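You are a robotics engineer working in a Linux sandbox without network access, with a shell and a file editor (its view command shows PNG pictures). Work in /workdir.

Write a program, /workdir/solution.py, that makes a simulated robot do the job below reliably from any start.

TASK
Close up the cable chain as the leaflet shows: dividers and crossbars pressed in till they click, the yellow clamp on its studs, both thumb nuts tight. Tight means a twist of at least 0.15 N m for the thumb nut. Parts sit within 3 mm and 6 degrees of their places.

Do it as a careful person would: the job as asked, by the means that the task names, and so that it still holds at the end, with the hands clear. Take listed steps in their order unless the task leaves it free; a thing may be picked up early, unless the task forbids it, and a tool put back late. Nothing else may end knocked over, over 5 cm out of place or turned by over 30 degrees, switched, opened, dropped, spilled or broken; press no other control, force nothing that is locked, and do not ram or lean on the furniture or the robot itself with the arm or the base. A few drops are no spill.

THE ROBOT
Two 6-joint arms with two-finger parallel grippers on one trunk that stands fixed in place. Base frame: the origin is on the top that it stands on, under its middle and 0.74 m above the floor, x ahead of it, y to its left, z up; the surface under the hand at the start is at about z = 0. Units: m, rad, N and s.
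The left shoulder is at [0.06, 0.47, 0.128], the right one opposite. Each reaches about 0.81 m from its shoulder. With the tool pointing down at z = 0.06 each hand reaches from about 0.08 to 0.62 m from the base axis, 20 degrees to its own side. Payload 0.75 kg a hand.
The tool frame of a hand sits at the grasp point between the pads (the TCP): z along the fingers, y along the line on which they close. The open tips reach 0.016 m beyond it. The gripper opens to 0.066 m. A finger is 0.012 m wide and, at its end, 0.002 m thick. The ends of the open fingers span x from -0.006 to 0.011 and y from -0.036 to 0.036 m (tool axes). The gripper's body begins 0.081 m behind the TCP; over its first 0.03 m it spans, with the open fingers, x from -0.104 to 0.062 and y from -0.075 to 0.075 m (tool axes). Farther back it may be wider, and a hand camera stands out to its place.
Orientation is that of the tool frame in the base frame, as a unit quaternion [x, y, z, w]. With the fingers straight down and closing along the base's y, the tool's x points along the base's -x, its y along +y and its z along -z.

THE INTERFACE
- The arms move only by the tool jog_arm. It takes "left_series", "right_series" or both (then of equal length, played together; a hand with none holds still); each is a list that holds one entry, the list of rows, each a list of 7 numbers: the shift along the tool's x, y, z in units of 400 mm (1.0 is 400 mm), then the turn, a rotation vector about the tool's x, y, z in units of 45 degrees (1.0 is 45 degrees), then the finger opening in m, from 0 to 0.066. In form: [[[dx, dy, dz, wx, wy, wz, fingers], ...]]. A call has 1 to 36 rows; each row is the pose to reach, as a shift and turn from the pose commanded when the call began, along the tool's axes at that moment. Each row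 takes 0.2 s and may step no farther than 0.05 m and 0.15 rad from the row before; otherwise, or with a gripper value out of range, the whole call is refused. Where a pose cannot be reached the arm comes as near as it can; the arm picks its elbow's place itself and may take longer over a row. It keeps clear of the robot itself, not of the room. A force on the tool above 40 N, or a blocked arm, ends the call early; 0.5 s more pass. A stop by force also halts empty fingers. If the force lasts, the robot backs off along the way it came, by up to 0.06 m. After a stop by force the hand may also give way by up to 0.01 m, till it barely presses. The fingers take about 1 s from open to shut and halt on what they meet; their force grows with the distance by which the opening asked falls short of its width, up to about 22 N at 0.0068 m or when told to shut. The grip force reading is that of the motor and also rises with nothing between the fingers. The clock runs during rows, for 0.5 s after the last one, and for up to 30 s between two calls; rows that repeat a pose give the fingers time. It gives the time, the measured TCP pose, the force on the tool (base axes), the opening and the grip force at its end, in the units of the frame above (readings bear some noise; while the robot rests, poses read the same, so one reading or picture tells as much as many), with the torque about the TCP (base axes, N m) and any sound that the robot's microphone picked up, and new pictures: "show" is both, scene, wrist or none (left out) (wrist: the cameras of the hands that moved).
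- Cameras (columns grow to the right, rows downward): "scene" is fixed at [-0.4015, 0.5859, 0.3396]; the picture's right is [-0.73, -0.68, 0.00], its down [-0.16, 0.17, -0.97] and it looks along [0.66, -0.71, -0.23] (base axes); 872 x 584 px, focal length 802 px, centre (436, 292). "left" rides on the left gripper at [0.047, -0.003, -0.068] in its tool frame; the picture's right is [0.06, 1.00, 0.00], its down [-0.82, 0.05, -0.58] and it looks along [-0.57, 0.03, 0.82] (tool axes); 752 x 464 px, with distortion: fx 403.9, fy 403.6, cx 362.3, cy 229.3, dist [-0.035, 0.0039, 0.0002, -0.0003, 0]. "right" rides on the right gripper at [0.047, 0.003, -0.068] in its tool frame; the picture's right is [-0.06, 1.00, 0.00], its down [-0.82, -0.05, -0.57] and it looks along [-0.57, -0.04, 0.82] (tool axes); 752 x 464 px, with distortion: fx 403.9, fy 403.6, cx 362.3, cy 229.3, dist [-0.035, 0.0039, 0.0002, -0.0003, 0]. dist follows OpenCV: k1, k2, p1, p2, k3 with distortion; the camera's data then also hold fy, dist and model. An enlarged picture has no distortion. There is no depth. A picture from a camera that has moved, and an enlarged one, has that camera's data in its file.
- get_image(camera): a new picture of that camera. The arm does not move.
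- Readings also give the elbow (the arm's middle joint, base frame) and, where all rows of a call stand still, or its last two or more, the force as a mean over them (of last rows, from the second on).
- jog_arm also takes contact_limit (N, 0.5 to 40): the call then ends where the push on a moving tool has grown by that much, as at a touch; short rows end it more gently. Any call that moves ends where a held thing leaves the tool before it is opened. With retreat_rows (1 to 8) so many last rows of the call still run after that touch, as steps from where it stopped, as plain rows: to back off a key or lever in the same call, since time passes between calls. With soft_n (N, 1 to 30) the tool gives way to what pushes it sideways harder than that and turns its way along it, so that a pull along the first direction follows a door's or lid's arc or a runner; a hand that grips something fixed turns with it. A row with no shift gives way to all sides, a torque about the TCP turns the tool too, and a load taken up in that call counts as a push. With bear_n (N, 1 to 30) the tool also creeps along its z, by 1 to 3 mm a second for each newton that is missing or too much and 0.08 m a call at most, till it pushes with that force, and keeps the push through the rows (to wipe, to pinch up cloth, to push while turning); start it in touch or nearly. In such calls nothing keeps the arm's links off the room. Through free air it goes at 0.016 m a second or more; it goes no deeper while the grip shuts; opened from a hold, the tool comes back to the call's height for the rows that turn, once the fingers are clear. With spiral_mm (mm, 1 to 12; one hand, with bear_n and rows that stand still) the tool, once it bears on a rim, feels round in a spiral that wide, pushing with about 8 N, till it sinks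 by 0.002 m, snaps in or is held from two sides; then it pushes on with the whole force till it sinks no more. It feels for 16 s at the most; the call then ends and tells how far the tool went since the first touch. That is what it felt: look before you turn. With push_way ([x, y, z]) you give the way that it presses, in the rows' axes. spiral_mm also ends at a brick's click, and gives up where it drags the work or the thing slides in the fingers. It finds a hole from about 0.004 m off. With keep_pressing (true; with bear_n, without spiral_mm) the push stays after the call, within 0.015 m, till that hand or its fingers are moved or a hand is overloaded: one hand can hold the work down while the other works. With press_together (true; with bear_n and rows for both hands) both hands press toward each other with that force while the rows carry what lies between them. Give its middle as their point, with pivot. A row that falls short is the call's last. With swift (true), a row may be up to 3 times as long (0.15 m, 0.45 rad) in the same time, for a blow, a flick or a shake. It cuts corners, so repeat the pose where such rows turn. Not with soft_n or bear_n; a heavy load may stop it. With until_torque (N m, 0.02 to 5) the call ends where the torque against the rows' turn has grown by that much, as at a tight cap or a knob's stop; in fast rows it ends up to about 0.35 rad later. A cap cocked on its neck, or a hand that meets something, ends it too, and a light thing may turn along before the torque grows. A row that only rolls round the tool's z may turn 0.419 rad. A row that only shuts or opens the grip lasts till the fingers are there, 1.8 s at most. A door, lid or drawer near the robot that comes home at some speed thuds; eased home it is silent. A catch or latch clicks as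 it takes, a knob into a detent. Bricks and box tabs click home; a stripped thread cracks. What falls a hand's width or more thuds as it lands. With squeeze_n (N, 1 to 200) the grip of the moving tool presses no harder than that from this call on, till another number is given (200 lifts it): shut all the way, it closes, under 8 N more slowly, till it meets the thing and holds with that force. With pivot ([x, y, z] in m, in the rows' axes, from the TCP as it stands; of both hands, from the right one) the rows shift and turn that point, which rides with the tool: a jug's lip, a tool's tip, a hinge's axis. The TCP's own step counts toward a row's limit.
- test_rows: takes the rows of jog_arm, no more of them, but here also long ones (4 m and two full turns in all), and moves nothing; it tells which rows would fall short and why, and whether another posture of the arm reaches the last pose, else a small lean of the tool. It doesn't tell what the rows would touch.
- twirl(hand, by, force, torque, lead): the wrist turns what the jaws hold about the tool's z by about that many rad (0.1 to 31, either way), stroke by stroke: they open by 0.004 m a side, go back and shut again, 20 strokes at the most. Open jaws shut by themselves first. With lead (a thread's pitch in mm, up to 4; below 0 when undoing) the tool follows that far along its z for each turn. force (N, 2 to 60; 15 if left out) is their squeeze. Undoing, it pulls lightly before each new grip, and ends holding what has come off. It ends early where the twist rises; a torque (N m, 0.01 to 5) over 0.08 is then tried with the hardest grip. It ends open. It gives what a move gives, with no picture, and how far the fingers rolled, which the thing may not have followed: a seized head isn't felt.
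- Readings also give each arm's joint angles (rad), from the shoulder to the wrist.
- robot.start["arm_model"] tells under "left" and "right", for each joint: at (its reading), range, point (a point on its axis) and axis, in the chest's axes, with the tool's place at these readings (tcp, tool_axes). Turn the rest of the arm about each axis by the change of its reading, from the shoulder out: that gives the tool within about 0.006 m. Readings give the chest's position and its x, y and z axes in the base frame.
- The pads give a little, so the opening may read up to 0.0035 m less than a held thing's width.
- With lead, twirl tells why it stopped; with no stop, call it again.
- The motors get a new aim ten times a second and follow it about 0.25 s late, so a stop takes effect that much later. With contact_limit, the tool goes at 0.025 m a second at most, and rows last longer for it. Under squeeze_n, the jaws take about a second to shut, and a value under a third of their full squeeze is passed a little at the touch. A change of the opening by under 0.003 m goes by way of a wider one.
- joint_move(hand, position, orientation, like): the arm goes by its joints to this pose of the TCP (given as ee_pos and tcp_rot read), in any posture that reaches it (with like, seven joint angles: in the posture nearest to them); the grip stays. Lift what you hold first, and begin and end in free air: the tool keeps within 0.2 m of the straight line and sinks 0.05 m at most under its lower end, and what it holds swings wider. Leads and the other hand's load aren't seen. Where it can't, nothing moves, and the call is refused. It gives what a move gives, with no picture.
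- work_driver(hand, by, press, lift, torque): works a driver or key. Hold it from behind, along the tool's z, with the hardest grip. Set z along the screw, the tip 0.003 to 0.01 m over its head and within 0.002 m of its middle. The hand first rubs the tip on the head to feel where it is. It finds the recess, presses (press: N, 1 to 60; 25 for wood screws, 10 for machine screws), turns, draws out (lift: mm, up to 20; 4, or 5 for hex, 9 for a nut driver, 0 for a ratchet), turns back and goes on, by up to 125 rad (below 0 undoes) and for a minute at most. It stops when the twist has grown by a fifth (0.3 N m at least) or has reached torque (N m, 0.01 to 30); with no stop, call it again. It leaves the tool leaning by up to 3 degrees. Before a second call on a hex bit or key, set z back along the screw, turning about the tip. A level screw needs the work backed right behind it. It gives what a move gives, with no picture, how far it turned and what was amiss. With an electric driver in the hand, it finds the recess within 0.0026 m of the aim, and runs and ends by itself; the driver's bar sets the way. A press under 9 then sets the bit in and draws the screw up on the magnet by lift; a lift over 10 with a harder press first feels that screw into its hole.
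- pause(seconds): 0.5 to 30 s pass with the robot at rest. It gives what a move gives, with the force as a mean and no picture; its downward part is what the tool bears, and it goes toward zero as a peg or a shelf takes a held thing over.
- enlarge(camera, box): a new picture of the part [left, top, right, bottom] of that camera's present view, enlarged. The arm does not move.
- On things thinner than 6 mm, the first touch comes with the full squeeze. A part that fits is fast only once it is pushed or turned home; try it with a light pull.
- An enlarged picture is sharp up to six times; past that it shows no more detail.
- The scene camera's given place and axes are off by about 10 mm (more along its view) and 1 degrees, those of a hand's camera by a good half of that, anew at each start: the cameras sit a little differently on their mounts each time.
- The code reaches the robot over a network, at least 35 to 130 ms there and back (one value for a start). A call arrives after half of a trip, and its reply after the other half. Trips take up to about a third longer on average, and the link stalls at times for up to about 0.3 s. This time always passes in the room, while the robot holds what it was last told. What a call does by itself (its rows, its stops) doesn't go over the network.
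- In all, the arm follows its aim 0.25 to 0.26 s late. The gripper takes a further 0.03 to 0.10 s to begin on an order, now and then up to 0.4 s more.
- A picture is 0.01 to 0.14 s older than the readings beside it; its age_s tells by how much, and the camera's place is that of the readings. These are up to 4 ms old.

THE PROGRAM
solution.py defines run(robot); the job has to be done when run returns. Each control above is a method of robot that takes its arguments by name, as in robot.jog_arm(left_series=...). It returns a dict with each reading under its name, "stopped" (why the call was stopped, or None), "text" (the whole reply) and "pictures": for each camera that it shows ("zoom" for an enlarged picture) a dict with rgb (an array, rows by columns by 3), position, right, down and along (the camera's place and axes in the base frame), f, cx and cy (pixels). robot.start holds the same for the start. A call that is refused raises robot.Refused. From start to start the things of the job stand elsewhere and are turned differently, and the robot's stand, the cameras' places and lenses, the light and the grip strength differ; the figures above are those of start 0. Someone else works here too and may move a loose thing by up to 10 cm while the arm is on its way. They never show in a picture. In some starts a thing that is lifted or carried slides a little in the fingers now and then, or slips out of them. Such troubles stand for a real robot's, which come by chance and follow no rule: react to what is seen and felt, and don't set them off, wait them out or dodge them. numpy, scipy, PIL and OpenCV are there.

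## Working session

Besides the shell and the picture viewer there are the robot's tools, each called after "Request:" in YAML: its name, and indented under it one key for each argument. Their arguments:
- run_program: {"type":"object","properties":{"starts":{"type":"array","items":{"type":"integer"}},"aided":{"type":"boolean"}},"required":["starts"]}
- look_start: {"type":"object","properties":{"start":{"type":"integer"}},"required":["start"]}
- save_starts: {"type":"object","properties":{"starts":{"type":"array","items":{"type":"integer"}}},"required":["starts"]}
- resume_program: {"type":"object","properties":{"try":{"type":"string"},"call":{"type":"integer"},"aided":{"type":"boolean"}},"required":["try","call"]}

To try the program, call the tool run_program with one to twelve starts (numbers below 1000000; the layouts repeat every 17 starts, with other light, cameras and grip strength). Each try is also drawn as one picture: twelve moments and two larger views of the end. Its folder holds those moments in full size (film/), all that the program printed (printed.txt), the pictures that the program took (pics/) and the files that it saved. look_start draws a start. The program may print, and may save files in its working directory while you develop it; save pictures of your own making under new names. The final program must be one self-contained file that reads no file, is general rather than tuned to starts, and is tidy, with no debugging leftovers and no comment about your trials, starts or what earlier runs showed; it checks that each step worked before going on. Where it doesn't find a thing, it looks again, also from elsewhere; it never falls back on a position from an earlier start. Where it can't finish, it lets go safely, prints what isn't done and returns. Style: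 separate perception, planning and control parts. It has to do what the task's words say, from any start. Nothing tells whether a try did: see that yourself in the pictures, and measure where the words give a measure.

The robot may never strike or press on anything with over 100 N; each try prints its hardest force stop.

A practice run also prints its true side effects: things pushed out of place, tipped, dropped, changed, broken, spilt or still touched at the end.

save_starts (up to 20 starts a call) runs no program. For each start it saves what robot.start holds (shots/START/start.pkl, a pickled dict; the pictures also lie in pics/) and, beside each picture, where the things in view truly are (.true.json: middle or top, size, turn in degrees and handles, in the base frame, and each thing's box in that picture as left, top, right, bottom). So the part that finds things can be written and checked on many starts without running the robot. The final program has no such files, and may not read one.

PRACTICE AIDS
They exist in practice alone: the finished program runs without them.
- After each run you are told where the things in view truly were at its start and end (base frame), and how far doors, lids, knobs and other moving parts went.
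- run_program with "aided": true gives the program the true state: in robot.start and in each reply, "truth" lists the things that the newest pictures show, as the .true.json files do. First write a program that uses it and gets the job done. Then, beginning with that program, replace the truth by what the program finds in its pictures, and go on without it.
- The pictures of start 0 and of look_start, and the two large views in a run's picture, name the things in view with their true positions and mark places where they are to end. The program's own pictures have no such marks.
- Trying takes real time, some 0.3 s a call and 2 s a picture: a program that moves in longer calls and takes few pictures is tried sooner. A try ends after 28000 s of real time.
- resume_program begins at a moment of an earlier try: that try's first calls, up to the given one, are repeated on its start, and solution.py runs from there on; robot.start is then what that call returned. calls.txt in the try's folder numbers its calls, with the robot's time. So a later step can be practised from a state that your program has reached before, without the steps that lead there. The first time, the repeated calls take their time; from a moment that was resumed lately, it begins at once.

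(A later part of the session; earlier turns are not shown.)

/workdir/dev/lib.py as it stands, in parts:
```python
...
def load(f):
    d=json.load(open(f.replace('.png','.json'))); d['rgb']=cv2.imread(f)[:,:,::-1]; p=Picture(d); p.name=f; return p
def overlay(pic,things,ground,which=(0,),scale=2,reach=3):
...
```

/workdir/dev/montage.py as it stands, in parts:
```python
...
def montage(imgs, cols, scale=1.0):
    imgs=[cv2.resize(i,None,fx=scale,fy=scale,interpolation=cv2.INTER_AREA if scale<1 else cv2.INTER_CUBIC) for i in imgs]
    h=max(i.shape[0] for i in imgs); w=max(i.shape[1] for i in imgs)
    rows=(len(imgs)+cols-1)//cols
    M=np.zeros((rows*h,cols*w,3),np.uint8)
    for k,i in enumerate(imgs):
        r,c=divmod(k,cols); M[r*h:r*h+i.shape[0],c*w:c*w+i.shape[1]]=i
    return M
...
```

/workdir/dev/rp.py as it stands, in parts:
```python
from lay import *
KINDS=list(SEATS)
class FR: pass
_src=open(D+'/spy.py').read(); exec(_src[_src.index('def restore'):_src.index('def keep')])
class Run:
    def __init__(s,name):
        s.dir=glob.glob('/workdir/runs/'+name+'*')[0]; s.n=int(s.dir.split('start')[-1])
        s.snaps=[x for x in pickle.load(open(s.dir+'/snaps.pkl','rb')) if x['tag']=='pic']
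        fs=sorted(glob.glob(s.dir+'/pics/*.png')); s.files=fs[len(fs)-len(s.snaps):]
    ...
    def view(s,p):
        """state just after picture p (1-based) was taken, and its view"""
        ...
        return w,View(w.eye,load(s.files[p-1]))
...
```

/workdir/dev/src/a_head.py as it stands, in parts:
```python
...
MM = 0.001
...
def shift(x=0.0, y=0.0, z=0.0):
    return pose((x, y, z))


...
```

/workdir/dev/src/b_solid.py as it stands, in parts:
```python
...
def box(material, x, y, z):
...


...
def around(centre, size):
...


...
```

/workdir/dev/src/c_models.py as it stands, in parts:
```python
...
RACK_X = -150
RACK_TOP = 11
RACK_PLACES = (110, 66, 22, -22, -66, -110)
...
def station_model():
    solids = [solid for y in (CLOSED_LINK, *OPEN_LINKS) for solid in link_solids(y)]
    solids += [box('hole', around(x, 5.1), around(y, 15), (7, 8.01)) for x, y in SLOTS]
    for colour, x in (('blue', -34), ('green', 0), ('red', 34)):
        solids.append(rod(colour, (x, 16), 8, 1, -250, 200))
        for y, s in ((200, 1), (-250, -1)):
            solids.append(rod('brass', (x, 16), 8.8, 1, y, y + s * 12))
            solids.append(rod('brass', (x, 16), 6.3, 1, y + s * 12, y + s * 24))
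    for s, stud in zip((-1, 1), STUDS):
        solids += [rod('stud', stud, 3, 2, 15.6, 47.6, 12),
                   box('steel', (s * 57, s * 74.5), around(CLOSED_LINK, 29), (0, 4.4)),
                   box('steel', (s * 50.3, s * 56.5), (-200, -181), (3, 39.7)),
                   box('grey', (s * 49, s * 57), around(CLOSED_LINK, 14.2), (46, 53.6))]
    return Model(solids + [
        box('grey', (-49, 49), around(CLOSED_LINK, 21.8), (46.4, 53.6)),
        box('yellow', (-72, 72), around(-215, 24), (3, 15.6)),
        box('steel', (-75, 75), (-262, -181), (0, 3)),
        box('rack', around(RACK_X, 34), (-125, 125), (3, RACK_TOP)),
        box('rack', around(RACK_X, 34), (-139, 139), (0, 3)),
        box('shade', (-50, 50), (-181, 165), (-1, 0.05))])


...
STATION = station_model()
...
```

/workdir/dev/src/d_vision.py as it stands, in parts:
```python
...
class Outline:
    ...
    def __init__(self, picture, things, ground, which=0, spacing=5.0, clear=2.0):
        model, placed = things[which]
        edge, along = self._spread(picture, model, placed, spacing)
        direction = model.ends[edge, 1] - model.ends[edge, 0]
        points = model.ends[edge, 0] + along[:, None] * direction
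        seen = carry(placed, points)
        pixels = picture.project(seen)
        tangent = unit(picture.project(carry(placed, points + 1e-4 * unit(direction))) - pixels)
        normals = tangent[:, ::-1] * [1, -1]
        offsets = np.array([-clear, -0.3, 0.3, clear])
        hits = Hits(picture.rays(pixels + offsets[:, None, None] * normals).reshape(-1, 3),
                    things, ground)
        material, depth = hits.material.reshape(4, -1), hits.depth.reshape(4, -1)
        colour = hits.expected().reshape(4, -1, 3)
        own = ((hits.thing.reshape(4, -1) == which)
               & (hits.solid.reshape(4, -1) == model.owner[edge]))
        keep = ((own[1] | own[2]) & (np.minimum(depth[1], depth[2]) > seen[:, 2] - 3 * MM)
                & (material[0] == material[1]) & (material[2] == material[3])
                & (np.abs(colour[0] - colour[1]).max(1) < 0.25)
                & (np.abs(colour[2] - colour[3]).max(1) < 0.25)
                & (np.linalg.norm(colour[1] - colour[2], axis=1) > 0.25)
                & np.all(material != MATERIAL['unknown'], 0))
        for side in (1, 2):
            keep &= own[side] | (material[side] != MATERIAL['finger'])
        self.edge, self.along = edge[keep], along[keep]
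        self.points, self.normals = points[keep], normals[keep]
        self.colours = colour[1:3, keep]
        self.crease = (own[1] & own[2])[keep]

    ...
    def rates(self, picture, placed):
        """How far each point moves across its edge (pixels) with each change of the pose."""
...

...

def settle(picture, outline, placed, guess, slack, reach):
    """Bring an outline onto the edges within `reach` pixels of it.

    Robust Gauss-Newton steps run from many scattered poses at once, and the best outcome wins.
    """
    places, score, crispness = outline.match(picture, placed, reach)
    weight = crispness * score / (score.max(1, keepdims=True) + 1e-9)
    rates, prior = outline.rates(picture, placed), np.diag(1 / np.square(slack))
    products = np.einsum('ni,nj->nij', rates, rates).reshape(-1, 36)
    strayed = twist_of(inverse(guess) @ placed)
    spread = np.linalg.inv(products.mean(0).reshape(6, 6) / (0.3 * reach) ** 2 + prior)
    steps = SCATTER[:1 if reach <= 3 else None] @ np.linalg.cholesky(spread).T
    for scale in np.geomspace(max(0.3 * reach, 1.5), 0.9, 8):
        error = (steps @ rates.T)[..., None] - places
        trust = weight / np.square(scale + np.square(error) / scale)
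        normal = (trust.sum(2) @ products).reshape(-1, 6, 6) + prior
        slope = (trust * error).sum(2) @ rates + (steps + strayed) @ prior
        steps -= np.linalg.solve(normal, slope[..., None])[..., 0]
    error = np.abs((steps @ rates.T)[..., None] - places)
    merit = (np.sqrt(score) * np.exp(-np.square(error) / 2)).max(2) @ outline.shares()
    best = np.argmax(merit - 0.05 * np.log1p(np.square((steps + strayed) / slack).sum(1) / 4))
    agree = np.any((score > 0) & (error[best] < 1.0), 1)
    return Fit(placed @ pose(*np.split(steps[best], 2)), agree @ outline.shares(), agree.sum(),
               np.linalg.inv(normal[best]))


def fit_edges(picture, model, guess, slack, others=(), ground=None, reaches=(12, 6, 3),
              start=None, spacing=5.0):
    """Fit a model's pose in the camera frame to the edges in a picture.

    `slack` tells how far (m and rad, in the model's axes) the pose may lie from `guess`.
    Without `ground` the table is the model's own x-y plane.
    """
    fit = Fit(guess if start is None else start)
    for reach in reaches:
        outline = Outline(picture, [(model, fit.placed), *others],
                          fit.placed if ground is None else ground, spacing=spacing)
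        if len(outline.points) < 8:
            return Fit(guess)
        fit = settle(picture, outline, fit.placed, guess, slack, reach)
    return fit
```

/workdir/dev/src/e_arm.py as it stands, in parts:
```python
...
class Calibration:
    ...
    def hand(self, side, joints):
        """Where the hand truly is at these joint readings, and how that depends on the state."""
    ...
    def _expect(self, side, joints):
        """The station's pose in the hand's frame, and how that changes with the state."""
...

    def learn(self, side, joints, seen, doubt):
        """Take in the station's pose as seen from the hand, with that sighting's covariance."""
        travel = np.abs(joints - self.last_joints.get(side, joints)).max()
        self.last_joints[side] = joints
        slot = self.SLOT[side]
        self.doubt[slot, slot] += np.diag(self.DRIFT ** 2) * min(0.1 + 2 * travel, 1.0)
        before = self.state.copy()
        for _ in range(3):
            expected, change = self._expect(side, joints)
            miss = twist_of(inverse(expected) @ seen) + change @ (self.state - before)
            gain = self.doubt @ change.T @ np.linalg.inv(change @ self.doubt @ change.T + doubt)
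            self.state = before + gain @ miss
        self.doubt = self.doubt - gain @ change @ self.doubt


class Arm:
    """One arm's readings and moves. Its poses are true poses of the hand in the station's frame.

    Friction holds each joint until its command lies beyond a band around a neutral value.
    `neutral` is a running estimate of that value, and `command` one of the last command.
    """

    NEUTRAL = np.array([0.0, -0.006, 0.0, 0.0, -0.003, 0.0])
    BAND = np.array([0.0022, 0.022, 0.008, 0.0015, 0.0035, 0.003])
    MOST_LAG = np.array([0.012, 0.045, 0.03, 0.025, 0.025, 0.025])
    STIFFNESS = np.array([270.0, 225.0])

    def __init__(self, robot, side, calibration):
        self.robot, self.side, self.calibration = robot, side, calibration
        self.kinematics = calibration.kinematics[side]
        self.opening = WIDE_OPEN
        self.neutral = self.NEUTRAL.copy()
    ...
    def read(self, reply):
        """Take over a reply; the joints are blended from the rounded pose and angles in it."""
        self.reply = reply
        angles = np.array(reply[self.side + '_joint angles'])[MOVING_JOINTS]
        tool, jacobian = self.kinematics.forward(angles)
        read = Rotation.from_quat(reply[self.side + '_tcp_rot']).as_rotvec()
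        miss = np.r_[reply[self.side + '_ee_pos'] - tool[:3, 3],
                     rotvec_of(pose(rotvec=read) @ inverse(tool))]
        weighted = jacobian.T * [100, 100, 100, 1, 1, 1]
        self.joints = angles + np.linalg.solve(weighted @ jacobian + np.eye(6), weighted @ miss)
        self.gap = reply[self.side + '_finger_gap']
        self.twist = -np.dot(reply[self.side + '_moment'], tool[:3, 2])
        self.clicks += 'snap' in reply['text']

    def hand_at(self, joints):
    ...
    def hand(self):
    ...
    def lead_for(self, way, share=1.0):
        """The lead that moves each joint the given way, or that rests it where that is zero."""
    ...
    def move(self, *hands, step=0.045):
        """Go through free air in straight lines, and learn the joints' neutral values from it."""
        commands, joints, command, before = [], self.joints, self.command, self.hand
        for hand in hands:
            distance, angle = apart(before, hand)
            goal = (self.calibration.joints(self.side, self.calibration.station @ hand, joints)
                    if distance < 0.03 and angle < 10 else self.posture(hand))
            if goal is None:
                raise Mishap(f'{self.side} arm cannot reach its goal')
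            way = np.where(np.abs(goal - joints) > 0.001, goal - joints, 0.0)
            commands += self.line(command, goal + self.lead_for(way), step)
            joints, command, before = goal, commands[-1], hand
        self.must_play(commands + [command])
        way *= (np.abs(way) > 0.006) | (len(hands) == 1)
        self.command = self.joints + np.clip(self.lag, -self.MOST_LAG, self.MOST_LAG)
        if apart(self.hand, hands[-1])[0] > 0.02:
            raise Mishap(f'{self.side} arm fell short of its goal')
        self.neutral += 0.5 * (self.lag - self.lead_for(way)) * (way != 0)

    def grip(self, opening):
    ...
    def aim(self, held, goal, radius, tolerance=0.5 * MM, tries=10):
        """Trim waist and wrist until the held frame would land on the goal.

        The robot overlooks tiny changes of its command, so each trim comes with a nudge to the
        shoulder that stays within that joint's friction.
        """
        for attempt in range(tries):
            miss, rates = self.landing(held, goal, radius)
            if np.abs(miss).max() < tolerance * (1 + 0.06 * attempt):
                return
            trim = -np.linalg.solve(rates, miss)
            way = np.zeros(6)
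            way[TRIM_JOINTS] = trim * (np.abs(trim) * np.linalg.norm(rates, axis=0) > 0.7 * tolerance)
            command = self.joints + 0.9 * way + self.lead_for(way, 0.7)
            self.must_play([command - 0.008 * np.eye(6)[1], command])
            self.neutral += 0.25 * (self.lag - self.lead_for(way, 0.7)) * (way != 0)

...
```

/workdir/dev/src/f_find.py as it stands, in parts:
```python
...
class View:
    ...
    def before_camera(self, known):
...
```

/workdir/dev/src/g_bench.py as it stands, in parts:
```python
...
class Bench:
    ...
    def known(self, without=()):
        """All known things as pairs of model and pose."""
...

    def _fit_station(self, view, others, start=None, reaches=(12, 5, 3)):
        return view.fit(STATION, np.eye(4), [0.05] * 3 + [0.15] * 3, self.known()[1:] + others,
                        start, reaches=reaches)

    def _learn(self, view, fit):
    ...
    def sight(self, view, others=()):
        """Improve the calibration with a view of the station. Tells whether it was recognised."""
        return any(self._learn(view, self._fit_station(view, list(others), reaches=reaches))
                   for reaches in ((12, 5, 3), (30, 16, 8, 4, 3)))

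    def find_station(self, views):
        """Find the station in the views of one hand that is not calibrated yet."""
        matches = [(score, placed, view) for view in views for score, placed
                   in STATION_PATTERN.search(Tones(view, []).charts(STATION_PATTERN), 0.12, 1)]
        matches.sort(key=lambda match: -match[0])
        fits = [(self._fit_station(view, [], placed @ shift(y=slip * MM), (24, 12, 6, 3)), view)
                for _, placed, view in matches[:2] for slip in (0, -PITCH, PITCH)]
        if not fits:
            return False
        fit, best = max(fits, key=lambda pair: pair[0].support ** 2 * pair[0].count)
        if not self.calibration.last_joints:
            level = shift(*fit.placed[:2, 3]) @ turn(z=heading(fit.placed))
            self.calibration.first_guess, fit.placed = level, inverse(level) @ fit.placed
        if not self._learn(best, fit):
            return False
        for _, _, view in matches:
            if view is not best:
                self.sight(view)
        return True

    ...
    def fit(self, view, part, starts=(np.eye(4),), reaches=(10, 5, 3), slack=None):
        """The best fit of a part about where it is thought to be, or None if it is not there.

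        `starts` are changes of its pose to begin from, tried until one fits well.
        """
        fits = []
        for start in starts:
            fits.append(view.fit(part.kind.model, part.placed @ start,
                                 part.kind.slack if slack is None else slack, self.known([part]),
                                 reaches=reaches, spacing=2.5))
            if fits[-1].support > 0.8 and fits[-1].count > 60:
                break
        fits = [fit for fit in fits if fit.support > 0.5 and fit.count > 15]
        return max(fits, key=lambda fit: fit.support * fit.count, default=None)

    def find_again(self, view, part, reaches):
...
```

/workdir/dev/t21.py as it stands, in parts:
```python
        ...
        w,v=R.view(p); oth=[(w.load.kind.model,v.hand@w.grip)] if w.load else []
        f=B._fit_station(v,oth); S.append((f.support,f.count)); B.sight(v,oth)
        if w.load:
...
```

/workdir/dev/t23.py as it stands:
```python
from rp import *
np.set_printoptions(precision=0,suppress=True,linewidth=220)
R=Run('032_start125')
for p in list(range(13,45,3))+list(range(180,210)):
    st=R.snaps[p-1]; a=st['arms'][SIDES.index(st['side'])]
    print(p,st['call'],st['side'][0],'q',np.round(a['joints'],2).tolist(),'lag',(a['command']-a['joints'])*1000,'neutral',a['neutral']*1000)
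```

View /tmp/m.png

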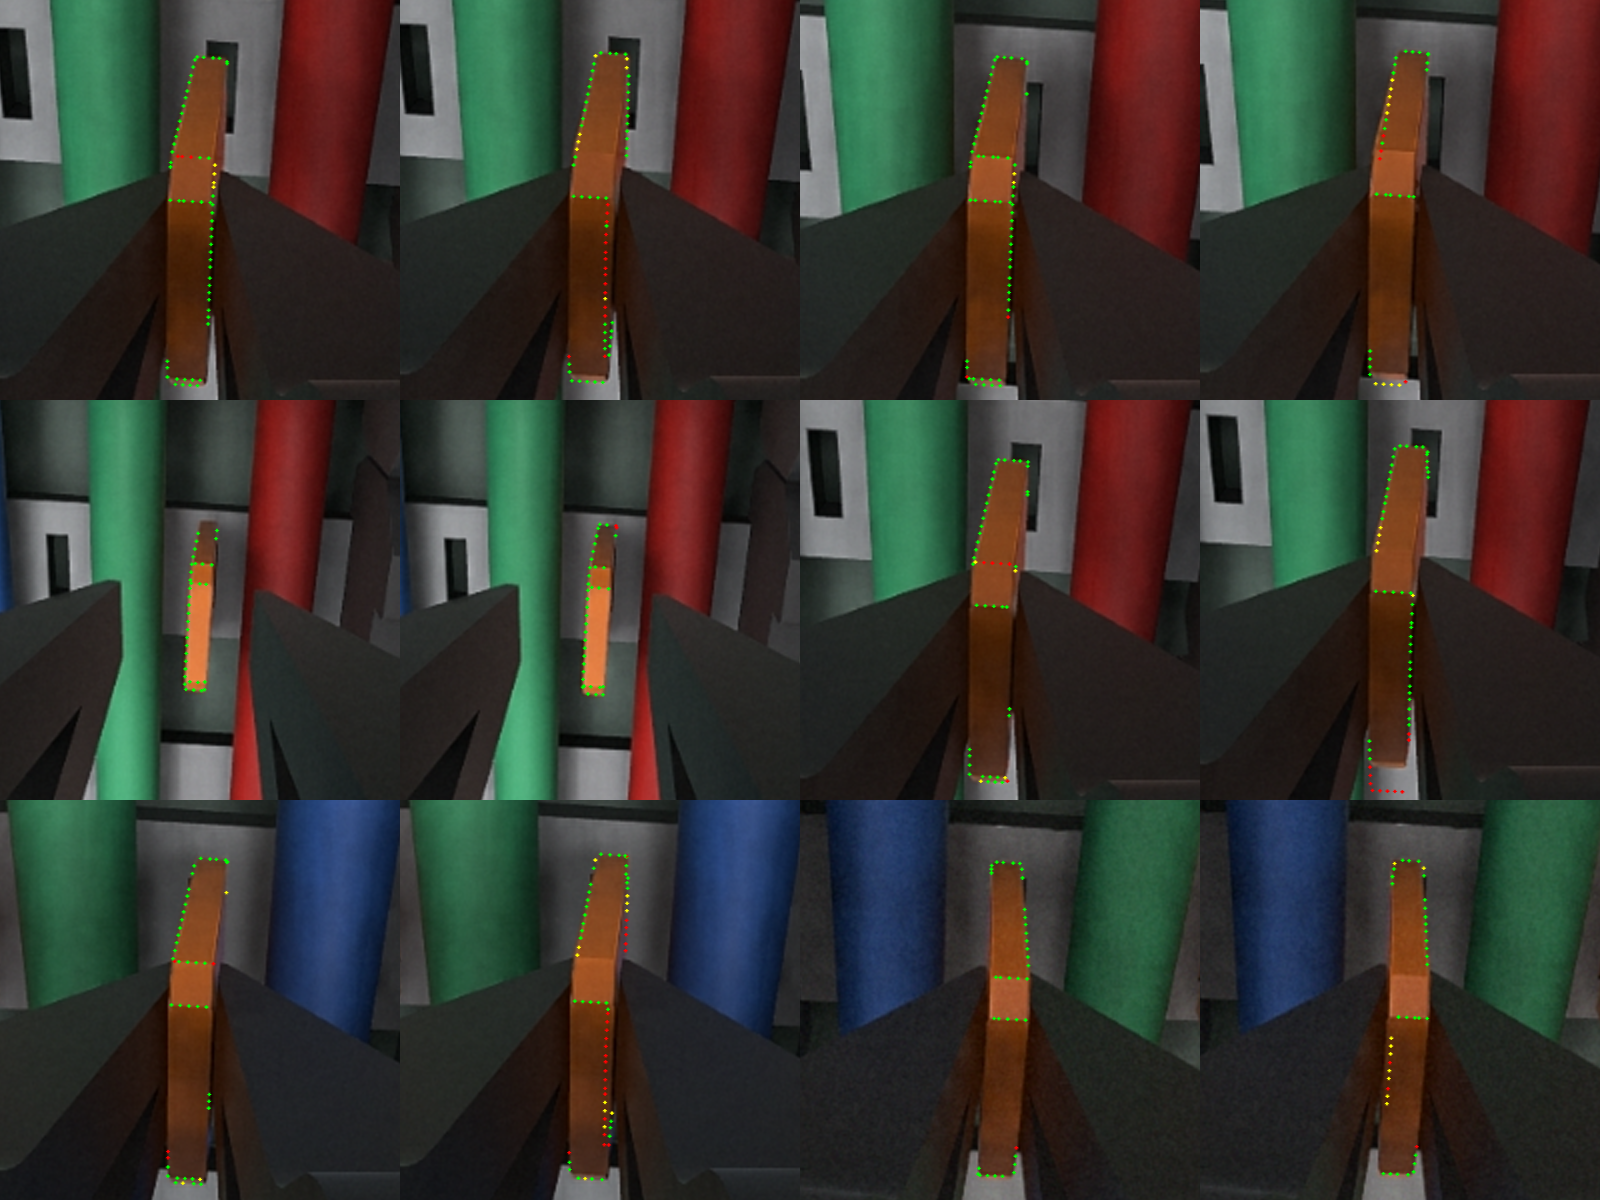

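```bash
cd /workdir/dev && sed -i 's/(np.linalg.norm(colour\[1\] - colour\[2\], axis=1) > 0.25)/(np.linalg.norm(colour[1] - colour[2], axis=1) > 0.13)/' src/d_vision.py && (python3 t24.py "(36,18,8,3)" v | cut -c1-220 | sed 's/np.float64//g' & python3 t21.py | head -1; wait)
```

```text
station support pct [0.46 0.71 0.76 0.8 ] count 601.0 t 58
032_start121 22 held best 1.00 [ 0.1 -0.   1.1 -0.   0.6  0.2] bad [((0.98), [-1.5, 1.5, 1.6]), ((0.98), [-1.5, 1.5, 1.6])]
032_start121 34 stand best 0.82 [-1.6  3.3 -1.8  0.4 -1.6  0.1] bad [((0.55), [2.9, 2.6, 5.6]), ((0.38), [7.7, -0.7, 6.7])]
032_start121 37 held best 0.81 [-0.8  0.1  3.9  0.1 13.1 -0. ] bad [((0.56), [1.5, -5.6, -9.6]), ((0.62), [1.8, -6.1, -9.6]), ((0.55), [1.4, -4.2, -6.0])]
032_start121 38 held best 0.71 [-0.8 -0.   0.6 -0.3  6.7 -0.4] bad [((0.71), [2.0, 3.0, -8.3]), ((0.69), [1.9, 3.2, -8.1]), ((0.62), [0.3, -2.1, -3.5])]
032_start121 39 stand best 0.89 [ 1.4 -0.7 -1.3 -0.1 -1.8 -0.4] bad [((0.84), [-1.5, 2.8, 1.7])]
032_start125 25 held best 0.73 [-1.4 -0.3  2.2 -0.   8.1 -0. ] bad [((0.54), [0.3, -2.7, -4.5]), ((0.68), [0.6, -1.3, 0.6]), ((0.49), [-0.4, -1.2, -5.0])]
032_start125 26 held best 0.72 [-1.4 -0.5  2.1 -0.3  8.3 -0.9] bad [((0.7), [2.7, 5.4, -12.8]), ((0.46), [4.2, -1.8, -5.6])]
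032_start125 30 stand best 0.88 [ 1.5  0.2 -1.5 -0.1 -1.3  0.6] bad [((0.83), [-2.0, 3.7, 1.0])]
stand 54 bad share 0.012 support [0.71 0.78 0.9 ]
held 42 bad share 0.060 support [0.71 0.81 0.92]
58.68781518936157
```

View /tmp/m.png

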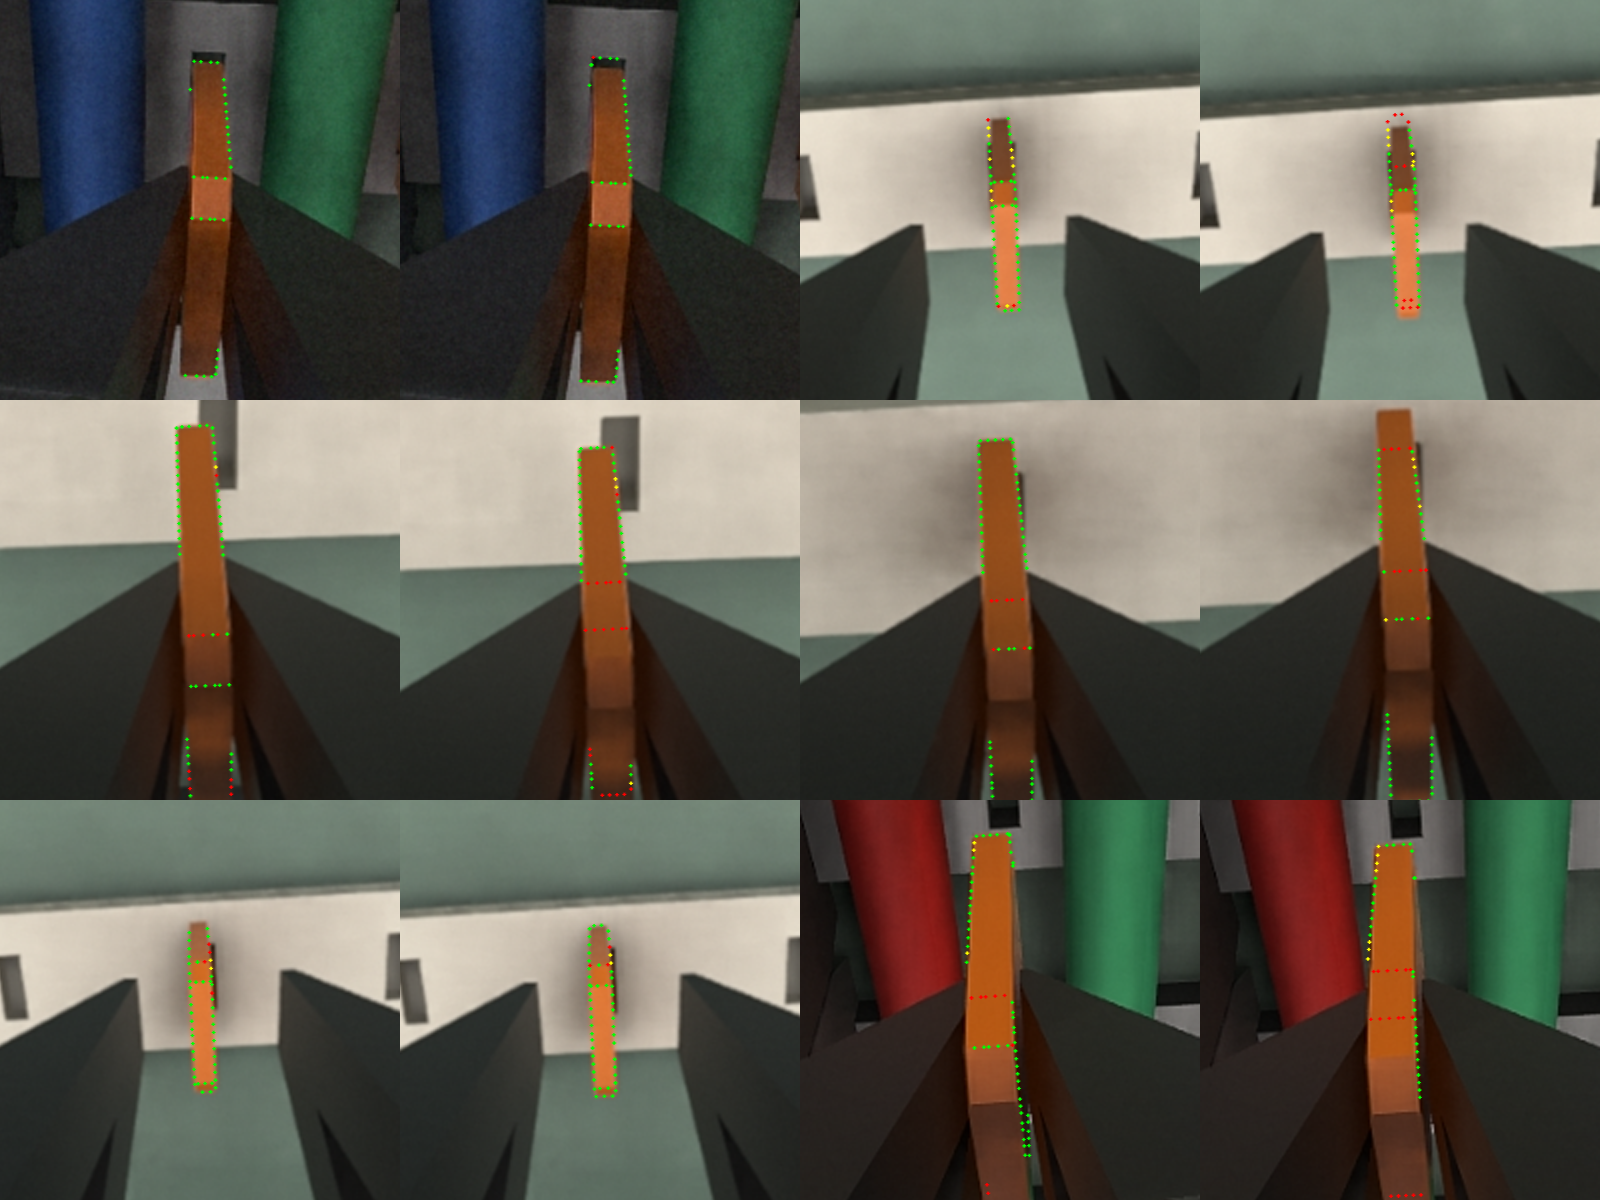

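```bash
cd /workdir/dev && python3 - <<'E'
s=open('src/d_vision.py').read()
s=s.replace("(np.linalg.norm(colour[1] - colour[2], axis=1) > 0.13)","(np.linalg.norm(np.exp(colour[1]) - np.exp(colour[2]), axis=1) > 17)")
open('src/d_vision.py','w').write(s)
E
(python3 t24.py "(36,18,8,3)" & python3 t21.py | head -1; wait); python3 t23.py | tail -32 | cut -c1-170; cat > t25.py <<'E'
from rp import *
R=Run('032_start121'); ims=[]
for p in (34,39):
    w,v=R.view(p); B=R.job.bench; g=v.ground
    ims.append(overlay(v.picture,[(STATION,g)]+v.before_camera(B.known()[1:]),g,scale=1.3))
cv2.imwrite('/tmp/m.png',montage(ims,2))
E
python3 t25.py
```

```text
stand 54 bad share 0.015 support [0.71 0.78 0.9 ]
held 42 bad share 0.060 support [0.72 0.81 0.93]
53.35464644432068
station support pct [0.46 0.72 0.81 0.86] count 604.0 t 54
40 159 r q [0.95, 0.83, 0.75, 0.04, 1.5, -0.63] lag [ -3. -24.   2.   3.   0.  -2.] neutral [ -2. -13.   7.   2.  -3.   0.]
43 168 r q [0.77, 0.57, 1.26, -0.0, 1.31, -0.83] lag [-3. 17.  2. -1. -4.  2.] neutral [-4. -6. -2.  5. -1. -2.]
180 535 l q [0.28, 0.42, 1.31, 0.32, 1.36, 1.79] lag [ -5.   2.   1.  -0. -12.  -1.] neutral [ -3. -10.   6.  -2.  -9.   2.]
181 538 r q [0.28, 0.67, 0.87, -0.18, 1.91, -0.56] lag [  2.   8.  -5. -17.   5.  -0.] neutral [  2.  -7.  -2. -13.   5.   2.]
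182 541 l q [0.09, -0.35, 2.24, 0.23, 1.52, 0.83] lag [ -7.   6.  13.   2. -10.   8.] neutral [-2. -9.  5. -2. -8.  5.]
183 543 l q [0.06, 0.1, 1.76, 0.23, 1.56, 0.81] lag [-11.  -0.  -0.  -3.  -5.  -6.] neutral [ -6. -15.   6.  -1.  -8.   1.]
184 545 l q [1.01, -0.64, 2.41, 0.03, 1.71, 0.23] lag [-2.  3.  8.  7. -5.  4.] neutral [-5.  5.  3.  4. -8.  4.]
185 548 r q [0.07, -0.37, 2.26, -0.23, 1.53, -0.71] lag [ -6.  17.  -6. -22.  10.   2.] neutral [  1.  -1. -12. -16.  12.   6.]
186 550 r q [0.05, 0.09, 1.77, -0.23, 1.56, -0.73] lag [ -8.  10. -10. -24.   6.  -0.] neutral [ -2.  -7.  -7. -19.   7.   4.]
187 553 l q [0.05, 0.6, 1.02, 0.23, 1.8, 0.86] lag [-9.  1. -4.  1. -8.  6.] neutral [ -5. -13.   4.   0. -10.   4.]
188 556 r q [-2.04, -0.57, 2.48, 0.09, 1.58, -2.87] lag [  2.  -7. -16.   2.  -9.   5.] neutral [  3.   8. -15.  -8.  -0.   7.]
189 558 r q [0.03, 0.6, 1.03, -0.24, 1.78, -0.8] lag [  1.   3.  -9. -22.   6.   3.] neutral [  1.  -5.  -8. -14.   1.   3.]
190 561 l q [-0.45, -0.27, 2.17, 0.09, 1.62, 0.32] lag [  3.   7.   7.  -5. -11.  17.] neutral [  2. -10.   2.  -4. -10.  10.]
191 563 l q [-0.28, 0.15, 1.69, 0.14, 1.64, 0.5] lag [-3.  2. -2. -5. -7.  4.] neutral [ -2. -15.   4.  -6. -11.   6.]
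192 565 l q [-2.03, -0.59, 2.47, 0.08, 1.59, -2.82] lag [ -8.  -0.  -5.  -4. -13.  -4.] neutral [ -4.   3.  -4.  -4. -10.   2.]
193 567 l q [-0.21, 0.68, 0.89, 0.18, 1.9, 0.61] lag [ -1. -17.  21. -11. -10.   4.] neutral [ -3. -18.  12.  -8. -12.   2.]
194 573 l q [1.37, 0.59, 0.96, -0.38, 1.52, -1.75] lag [ -7.  -3.   3.  -1. -12.  -3.] neutral [ -6.   1.   4.  -4. -10.   1.]
195 575 l q [1.41, 0.44, 1.28, -0.39, 1.4, -1.67] lag [ -6. -27.  -2.   6.  -5.   2.] neutral [-7. -2. -3. -4. -6. -0.]
196 578 r q [1.35, 0.03, 1.84, -0.39, 1.22, -1.7] lag [ -4.   6.   2.   2.  -8. -12.] neutral [-3. -6. -2. -4.  2. -5.]
197 581 l q [1.13, 0.64, 0.95, -0.35, 1.43, -1.97] lag [ -2.  -8.  12.  -3. -10.   0.] neutral [ -6. -14.   7.  -1.  -6.   1.]
198 584 r q [1.01, 0.21, 1.61, -0.34, 1.15, -2.06] lag [-3.  9.  2. -3. -6. -6.] neutral [-3. -4.  1. -5. -0. -1.]
199 587 l q [1.45, 0.44, 1.24, -0.04, 1.49, -1.68] lag [ -7.  -4.   5.   4. -11.  -8.] neutral [ -6. -15.   9.   0.  -7.   0.]
200 589 l q [1.35, 0.0, 1.86, -0.39, 1.23, -1.66] lag [-12. -22.   7.  -5. -14.  -1.] neutral [-8. -8.  4. -1. -8. -2.]
201 592 r q [1.76, 0.02, 1.87, -0.39, 1.35, -1.31] lag [ -7.   7.  -6.  15.  -6. -16.] neutral [-3. -6. -2.  4. -0. -4.]
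202 595 l q [1.0, 0.21, 1.62, -0.35, 1.16, -2.03] lag [ -2.   8.  -4.  -1. -14.  -1.] neutral [-5. -7.  2. -1. -9.  2.]
203 598 r q [1.22, -0.37, 2.26, -0.37, 1.17, -1.82] lag [ -6.   8.   8.   2.  -2. -15.] neutral [-4.  1. -7. -1.  3. -5.]
204 601 l q [1.76, 0.02, 1.87, -0.39, 1.36, -1.28] lag [ -4.   5.  -9.   1. -11.  -1.] neutral [-4. -9. -0. -1. -9.  4.]
205 604 r q [0.77, -0.13, 2.03, -0.3, 1.0, -2.27] lag [ 1. 18.  1. -5. -0. -5.] neutral [ 1. -4. -5. -5.  3.  1.]
206 606 r q [0.63, 0.79, 0.74, 0.27, 1.42, -0.99] lag [-5. -2. 12. -0. -6.  1.] neutral [ -1. -14.   7.  -3.  -3.  -0.]
207 608 r q [0.76, 0.5, 1.15, -0.25, 1.24, -2.36] lag [  1. -37.  15. -10.  -9.  -0.] neutral [ -1. -14.   7.  -6.  -4.   1.]
208 610 r q [1.87, -0.45, 2.3, -0.37, 1.39, -1.21] lag [-12. -11.   2.  15.   1. -16.] neutral [-8. -2.  0.  5. -3. -9.]
209 613 l q [1.21, -0.43, 2.27, -0.39, 1.18, -1.8] lag [ -6.  18.   3.  -2. -15.  -1.] neutral [-5. 24. -4. -0. -9.  4.]
```

View /tmp/m.png

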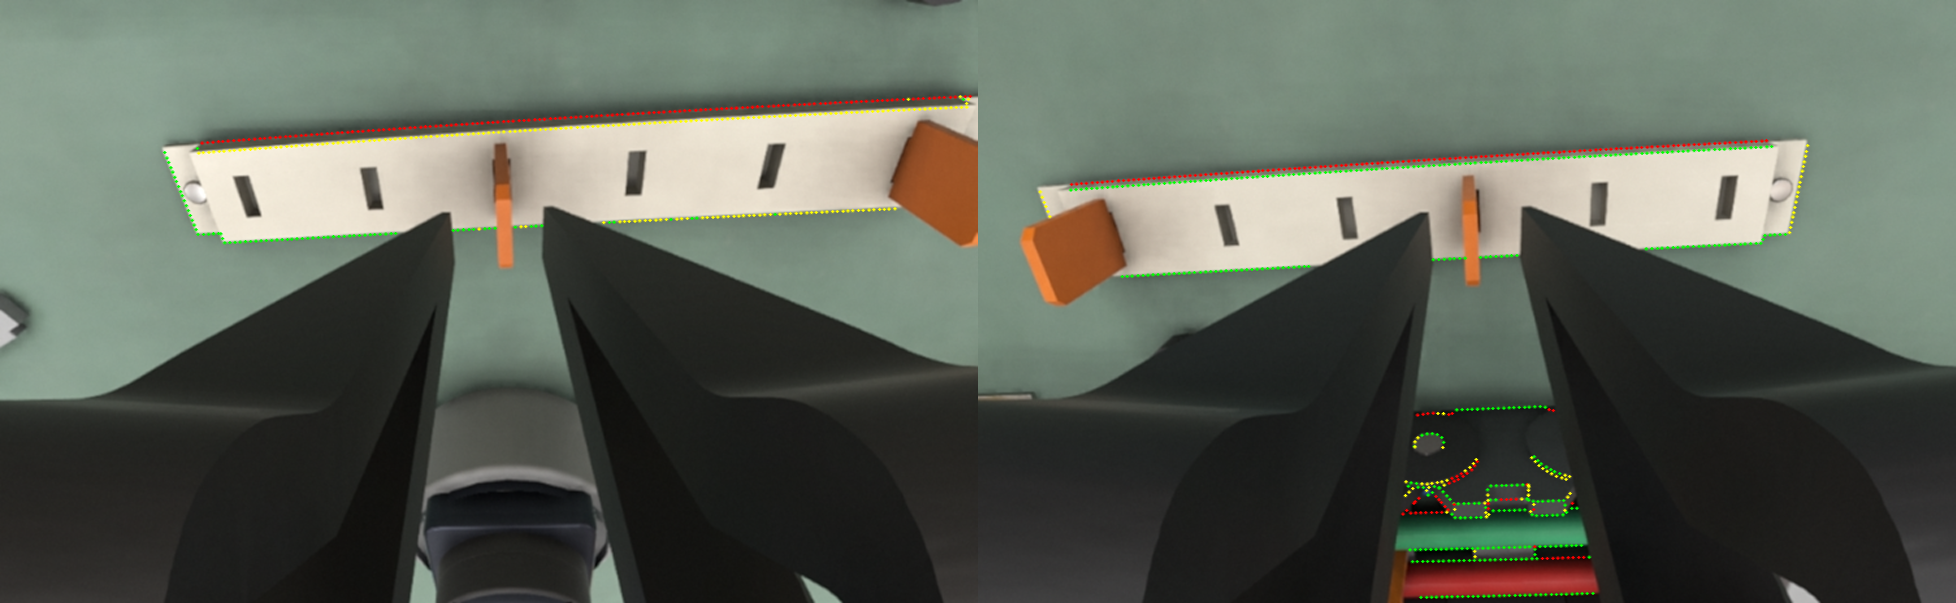

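```bash
cd /workdir/dev && python3 - <<'E'
import pickle,glob,collections
L=pickle.load(open('/workdir/runs/032_start120/log.pkl','rb'))
r=L[41][2]; print([k for k in r if not k.startswith(('left','right'))]); print(repr(r['text'][:60]),repr(r['text'][-120:]))
C=collections.Counter()
for f in glob.glob('/workdir/runs/*/log.pkl'):
    for e in pickle.load(open(f,'rb')):
        r=e[-1]
        if isinstance(r,dict) and 'text' in r:
            for l in r['text'].split('\n'):
                if 'heard' in l: C[l]+=1
            if r.get('stopped'): C[r['stopped'][:70]]+=1
print(C.most_common(20))
E
```

```text
['stopped', 'text', 'time_s', 'chest position', 'chest axes', 'heard', 'shown']
'time_s: 90.6\nleft_ee_pos: [0.3757, 0.1122, 0.0387]\nleft_tcp_' '.665]\nchest position: [0.0001, -0.0, 0.1279]\nchest axes: [[1.0, 0.0, 0.0], [0.0, 1.0, 0.0], [0.0, 0.0, 1.0]]\nheard: snap'
[('heard: snap', 27), ('heard: pop', 10), ('stopped in row 3 (right hand): the torque grew by the amount asked; th', 2), ('stopped in row 9 (right hand): the held thing left the tool; the comma', 1), ('the force on the tool changed by as much as was asked; the commanded p', 1), ('stopped in row 3 (left hand): it sank and bears again, or is held from', 1)]
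```

```bash
cd /workdir/dev && python3 - <<'E'
import pickle
L=pickle.load(open('/workdir/runs/032_start120/log.pkl','rb')); print(repr(L[41][2]['heard']))
def sub(f,*pairs):
    s=open('src/'+f).read()
    for a,b in zip(pairs[::2],pairs[1::2]):
        assert s.count(a)==1,(f,a,s.count(a)); s=s.replace(a,b)
    open('src/'+f,'w').write(s)
import inspect
open('ed.py','w').write('''def sub(f,*pairs):
    f='/workdir/dev/src/'+f; s=open(f).read()
    for a,b in zip(pairs[::2],pairs[1::2]):
        assert s.count(a)==1,(f,a,s.count(a)); s=s.replace(a,b)
    open(f,'w').write(s)
''')
sub('c_models.py',"""    for colour, x in (('blue', -34),""","""    solids += [box('stud', around(RACK_X, 15), around(y, 5.1), (RACK_TOP - 1, RACK_TOP + 0.01))
               for y in RACK_PLACES]
    for colour, x in (('blue', -34),""")
sub('d_vision.py',
"def settle(picture, outline, placed, guess, slack, reach):","def settle(picture, outline, placed, guess, prior, reach):",
"    rates, prior = outline.rates(picture, placed), np.diag(1 / np.square(slack))\n","    rates = outline.rates(picture, placed)\n",
"""    best = np.argmax(merit - 0.05 * np.log1p(np.square((steps + strayed) / slack).sum(1) / 4))
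""","""    surprise = ((steps + strayed) @ prior * (steps + strayed)).sum(1)
    best = np.argmax(merit - 0.05 * np.log1p(surprise / 4))
""",
"""    `slack` tells how far (m and rad, in the model's axes) the pose may lie from `guess`.
    Without `ground` the table is the model's own x-y plane.
    \"\"\"
""","""    `slack` tells how far (m and rad, in the model's axes) the pose may lie from `guess`, as six
    numbers or as a covariance. Without `ground` the table is the model's own x-y plane.
    \"\"\"
    prior = np.linalg.inv(slack if np.ndim(slack) == 2 else np.diag(np.square(slack)))
""",
"fit.placed, guess, slack, reach)","fit.placed, guess, prior, reach)")
sub('e_arm.py',
"""    def learn(self, side, joints, seen, doubt):""","""    def sighting_doubt(self, side, joints):
        \"\"\"A generous covariance for where the station will be seen from the hand.\"\"\"
        change, doubt = self._expect(side, joints)[1], self.doubt.copy()
        doubt[self.SLOT[side], self.SLOT[side]] += np.diag(self.DRIFT ** 2)
        return 16 * change @ doubt @ change.T

    def learn(self, side, joints, seen, doubt):""",
"        self.clicks += 'snap' in reply['text']\n","        self.clicks += reply['text'].count('snap') - reply['text'].count('pop')\n",
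"""        self.neutral += 0.5 * (self.lag - self.lead_for(way)) * (way != 0)
""","""        self._learn_neutral(0.5 * (self.lag - self.lead_for(way)) * (way != 0))

    def _learn_neutral(self, change):
        self.neutral = self.NEUTRAL + np.clip(self.neutral + change - self.NEUTRAL,
                                              -self.NEUTRAL_RANGE, self.NEUTRAL_RANGE)
""",
"            self.neutral += 0.25 * (self.lag - self.lead_for(way, 0.7)) * (way != 0)","            self._learn_neutral(0.25 * (self.lag - self.lead_for(way, 0.7)) * (way != 0))",
"    BAND = np","    NEUTRAL_RANGE = np.array([0.01, 0.012, 0.015, 0.022, 0.016, 0.012])\n    BAND = np")
sub('g_bench.py',
"""    def _fit_station(self, view, others, start=None, reaches=(12, 5, 3)):
        return view.fit(STATION, np.eye(4), [0.05] * 3 + [0.15] * 3, self.known()[1:] + others,
                        start, reaches=reaches)
""","""    def _fit_station(self, view, others, reaches, start=None, slack=(0.05,) * 3 + (0.15,) * 3):
        return view.fit(STATION, np.eye(4), slack, self.known()[1:] + others, start, reaches=reaches)
""",
"""        return any(self._learn(view, self._fit_station(view, list(others), reaches=reaches))
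                   for reaches in ((12, 5, 3), (30, 16, 8, 4, 3)))
""","""        doubt = self.calibration.sighting_doubt(view.eye.arm.side, view.joints)
        return any(self._learn(view, self._fit_station(view, list(others), reaches, slack=slack))
                   for reaches, slack in (((12, 5, 3), doubt), ((30, 14, 6, 3), 4 * doubt)))
""",
"self._fit_station(view, [], placed @ shift(y=slip * MM), (24, 12, 6, 3))","self._fit_station(view, [], (24, 12, 6, 3), placed @ shift(y=slip * MM))",
"""            if fits[-1].support > 0.8 and fits[-1].count > 60:
                break
        fits = [fit for fit in fits if fit.support > 0.5 and fit.count > 15]
        return max(fits, key=lambda fit: fit.support * fit.count, default=None)
""","""            if fits[-1].support > 0.78 and fits[-1].count > 40:
                break
        return max((fit for fit in fits if fit.support > 0.5 and fit.count > 15), default=None,
                   key=lambda fit: fit.support + 0.06 * (fit is fits[0]))
""")
E
sed -i 's/B._fit_station(v,oth)/B._fit_station(v,oth,(12,5,3),slack=R.job.calibration.sighting_doubt(w.arm.side,v.joints))/' t21.py; sed -i 's/NEEDED/SEATS/g' t17.py; python3 t21.py | head -1; python3 t25.py; (python3 t17.py 0 2 > /tmp/a.txt & python3 t17.py 1 2 > /tmp/b.txt; wait); cat /tmp/a.txt /tmp/b.txt | cut -c1-200
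```

```text
'snap'
station support pct [0.6  0.72 0.81 0.87] count 602.0 t 29
102 True [ 6.2 -1.1  0.4 -0.  -0.1  0.3] t 16.9 1.9 2.8 [0, 0, 0, 0]
      leaflet [0. 2. 1.]
104 True [-0.2 -4.4 -0.2  0.1 -0.  -0.8] t 14.9 1.6 2.9 [0, 0, 0, 0]
      leaflet [ 3. -2.  0.]
106 True [ 3.  -1.  -0.9 -0.   0.1 -0. ] t 16.5 0.7 1.7 [0, 0, 0, 0]
      leaflet [ 3. -1.  0.]
108 True [ 2.4 -1.2 -0.1 -0.  -0.2 -0.2] t 15.9 1.2 2.1 [0, 0, 0, 0]
      cross[-1.  2. -6.] leaflet [ 3. -2.  0.]
110 True [ 7.1  0.4  0.3 -0.  -0.  -0.1] t 13.7 1.3 2.0 [0, 0, 0, 0]
      leaflet [ 0. 20.  0.]
112 True [ 6.   2.9  0.5  0.  -0.1 -0.3] t 15.3 1.2 2.0 [0, 0, 0, 0]
      cross[-5. -2.  0.] cross[-5. -1.  0.] cross[-11.   3.   5.] leaflet [ 3. -1. -1.]
114 True [ 5.3 -0.4 -0.3 -0.   0.  -0.2] t 16.4 1.8 2.2 [0, 0, 0, 0]
      leaflet [ 2. -1. -1.]
116 True [ 4.2 -2.9 -0.4  0.  -0.1 -0.6] t 15.5 1.3 1.7 [0, 1, 0, 0]
      MISS crossbar [134. 278.   4.]
118 True [ 2.3 -0.9 -0.3 -0.  -0.1  0.2] t 12.1 0.6 1.8 [0, 0, 0, 0]
      cross[-2.  1. -6.] cross[-1.  1. -7.] leaflet [ 4. -2.  1.]
103 True [ 5.  -1.8 -0.2  0.  -0.  -0.1] t 17.2 1.2 2.7 [0, 0, 0, 0]
      leaflet [ 4. -1.  0.]
105 True [ 2.3 -2.6 -0.3  0.  -0.1 -0.5] t 15.5 1.6 2.7 [0, 0, 0, 0]
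      leaflet [ 2. -2.  0.] EXTRA thumb nut [-269.   21.    8.]
107 True [ 2.3  1.5 -0.2 -0.1 -0.1 -0.1] t 13.4 1.5 3.2 [0, 0, 0, 0]
      leaflet [ 2. -2.  0.]
109 True [ 1.3 -0.  -0.2  0.  -0.  -0.4] t 14.6 0.8 2.8 [0, 0, 1, 0]
      MISS hose clamp [-185. -318.    9.]
111 True [-0.3 -4.7 -0.4  0.1 -0.1 -1. ] t 13.6 1.2 2.6 [0, 0, 0, 0]
      cross[ 0.  0. -7.] leaflet [4. 0. 0.]
113 True [-2.4  0.5 -0.8 -0.1 -0.1 -0. ] t 13.4 2.2 3.0 [0, 0, 0, 0]
      leaflet [ 1. -1.  0.]
115 True [ 3.1 -1.  -0.5  0.   0.  -0.5] t 15.9 1.7 3.0 [0, 0, 0, 0]
      leaflet [ 1.  0. -1.]
117 True [-4.8  1.7  1.  -0.  -0.4  0.1] t 13.6 1.3 3.1 [0, 0, 0, 0]
      leaflet [-1.  2. -1.]
```

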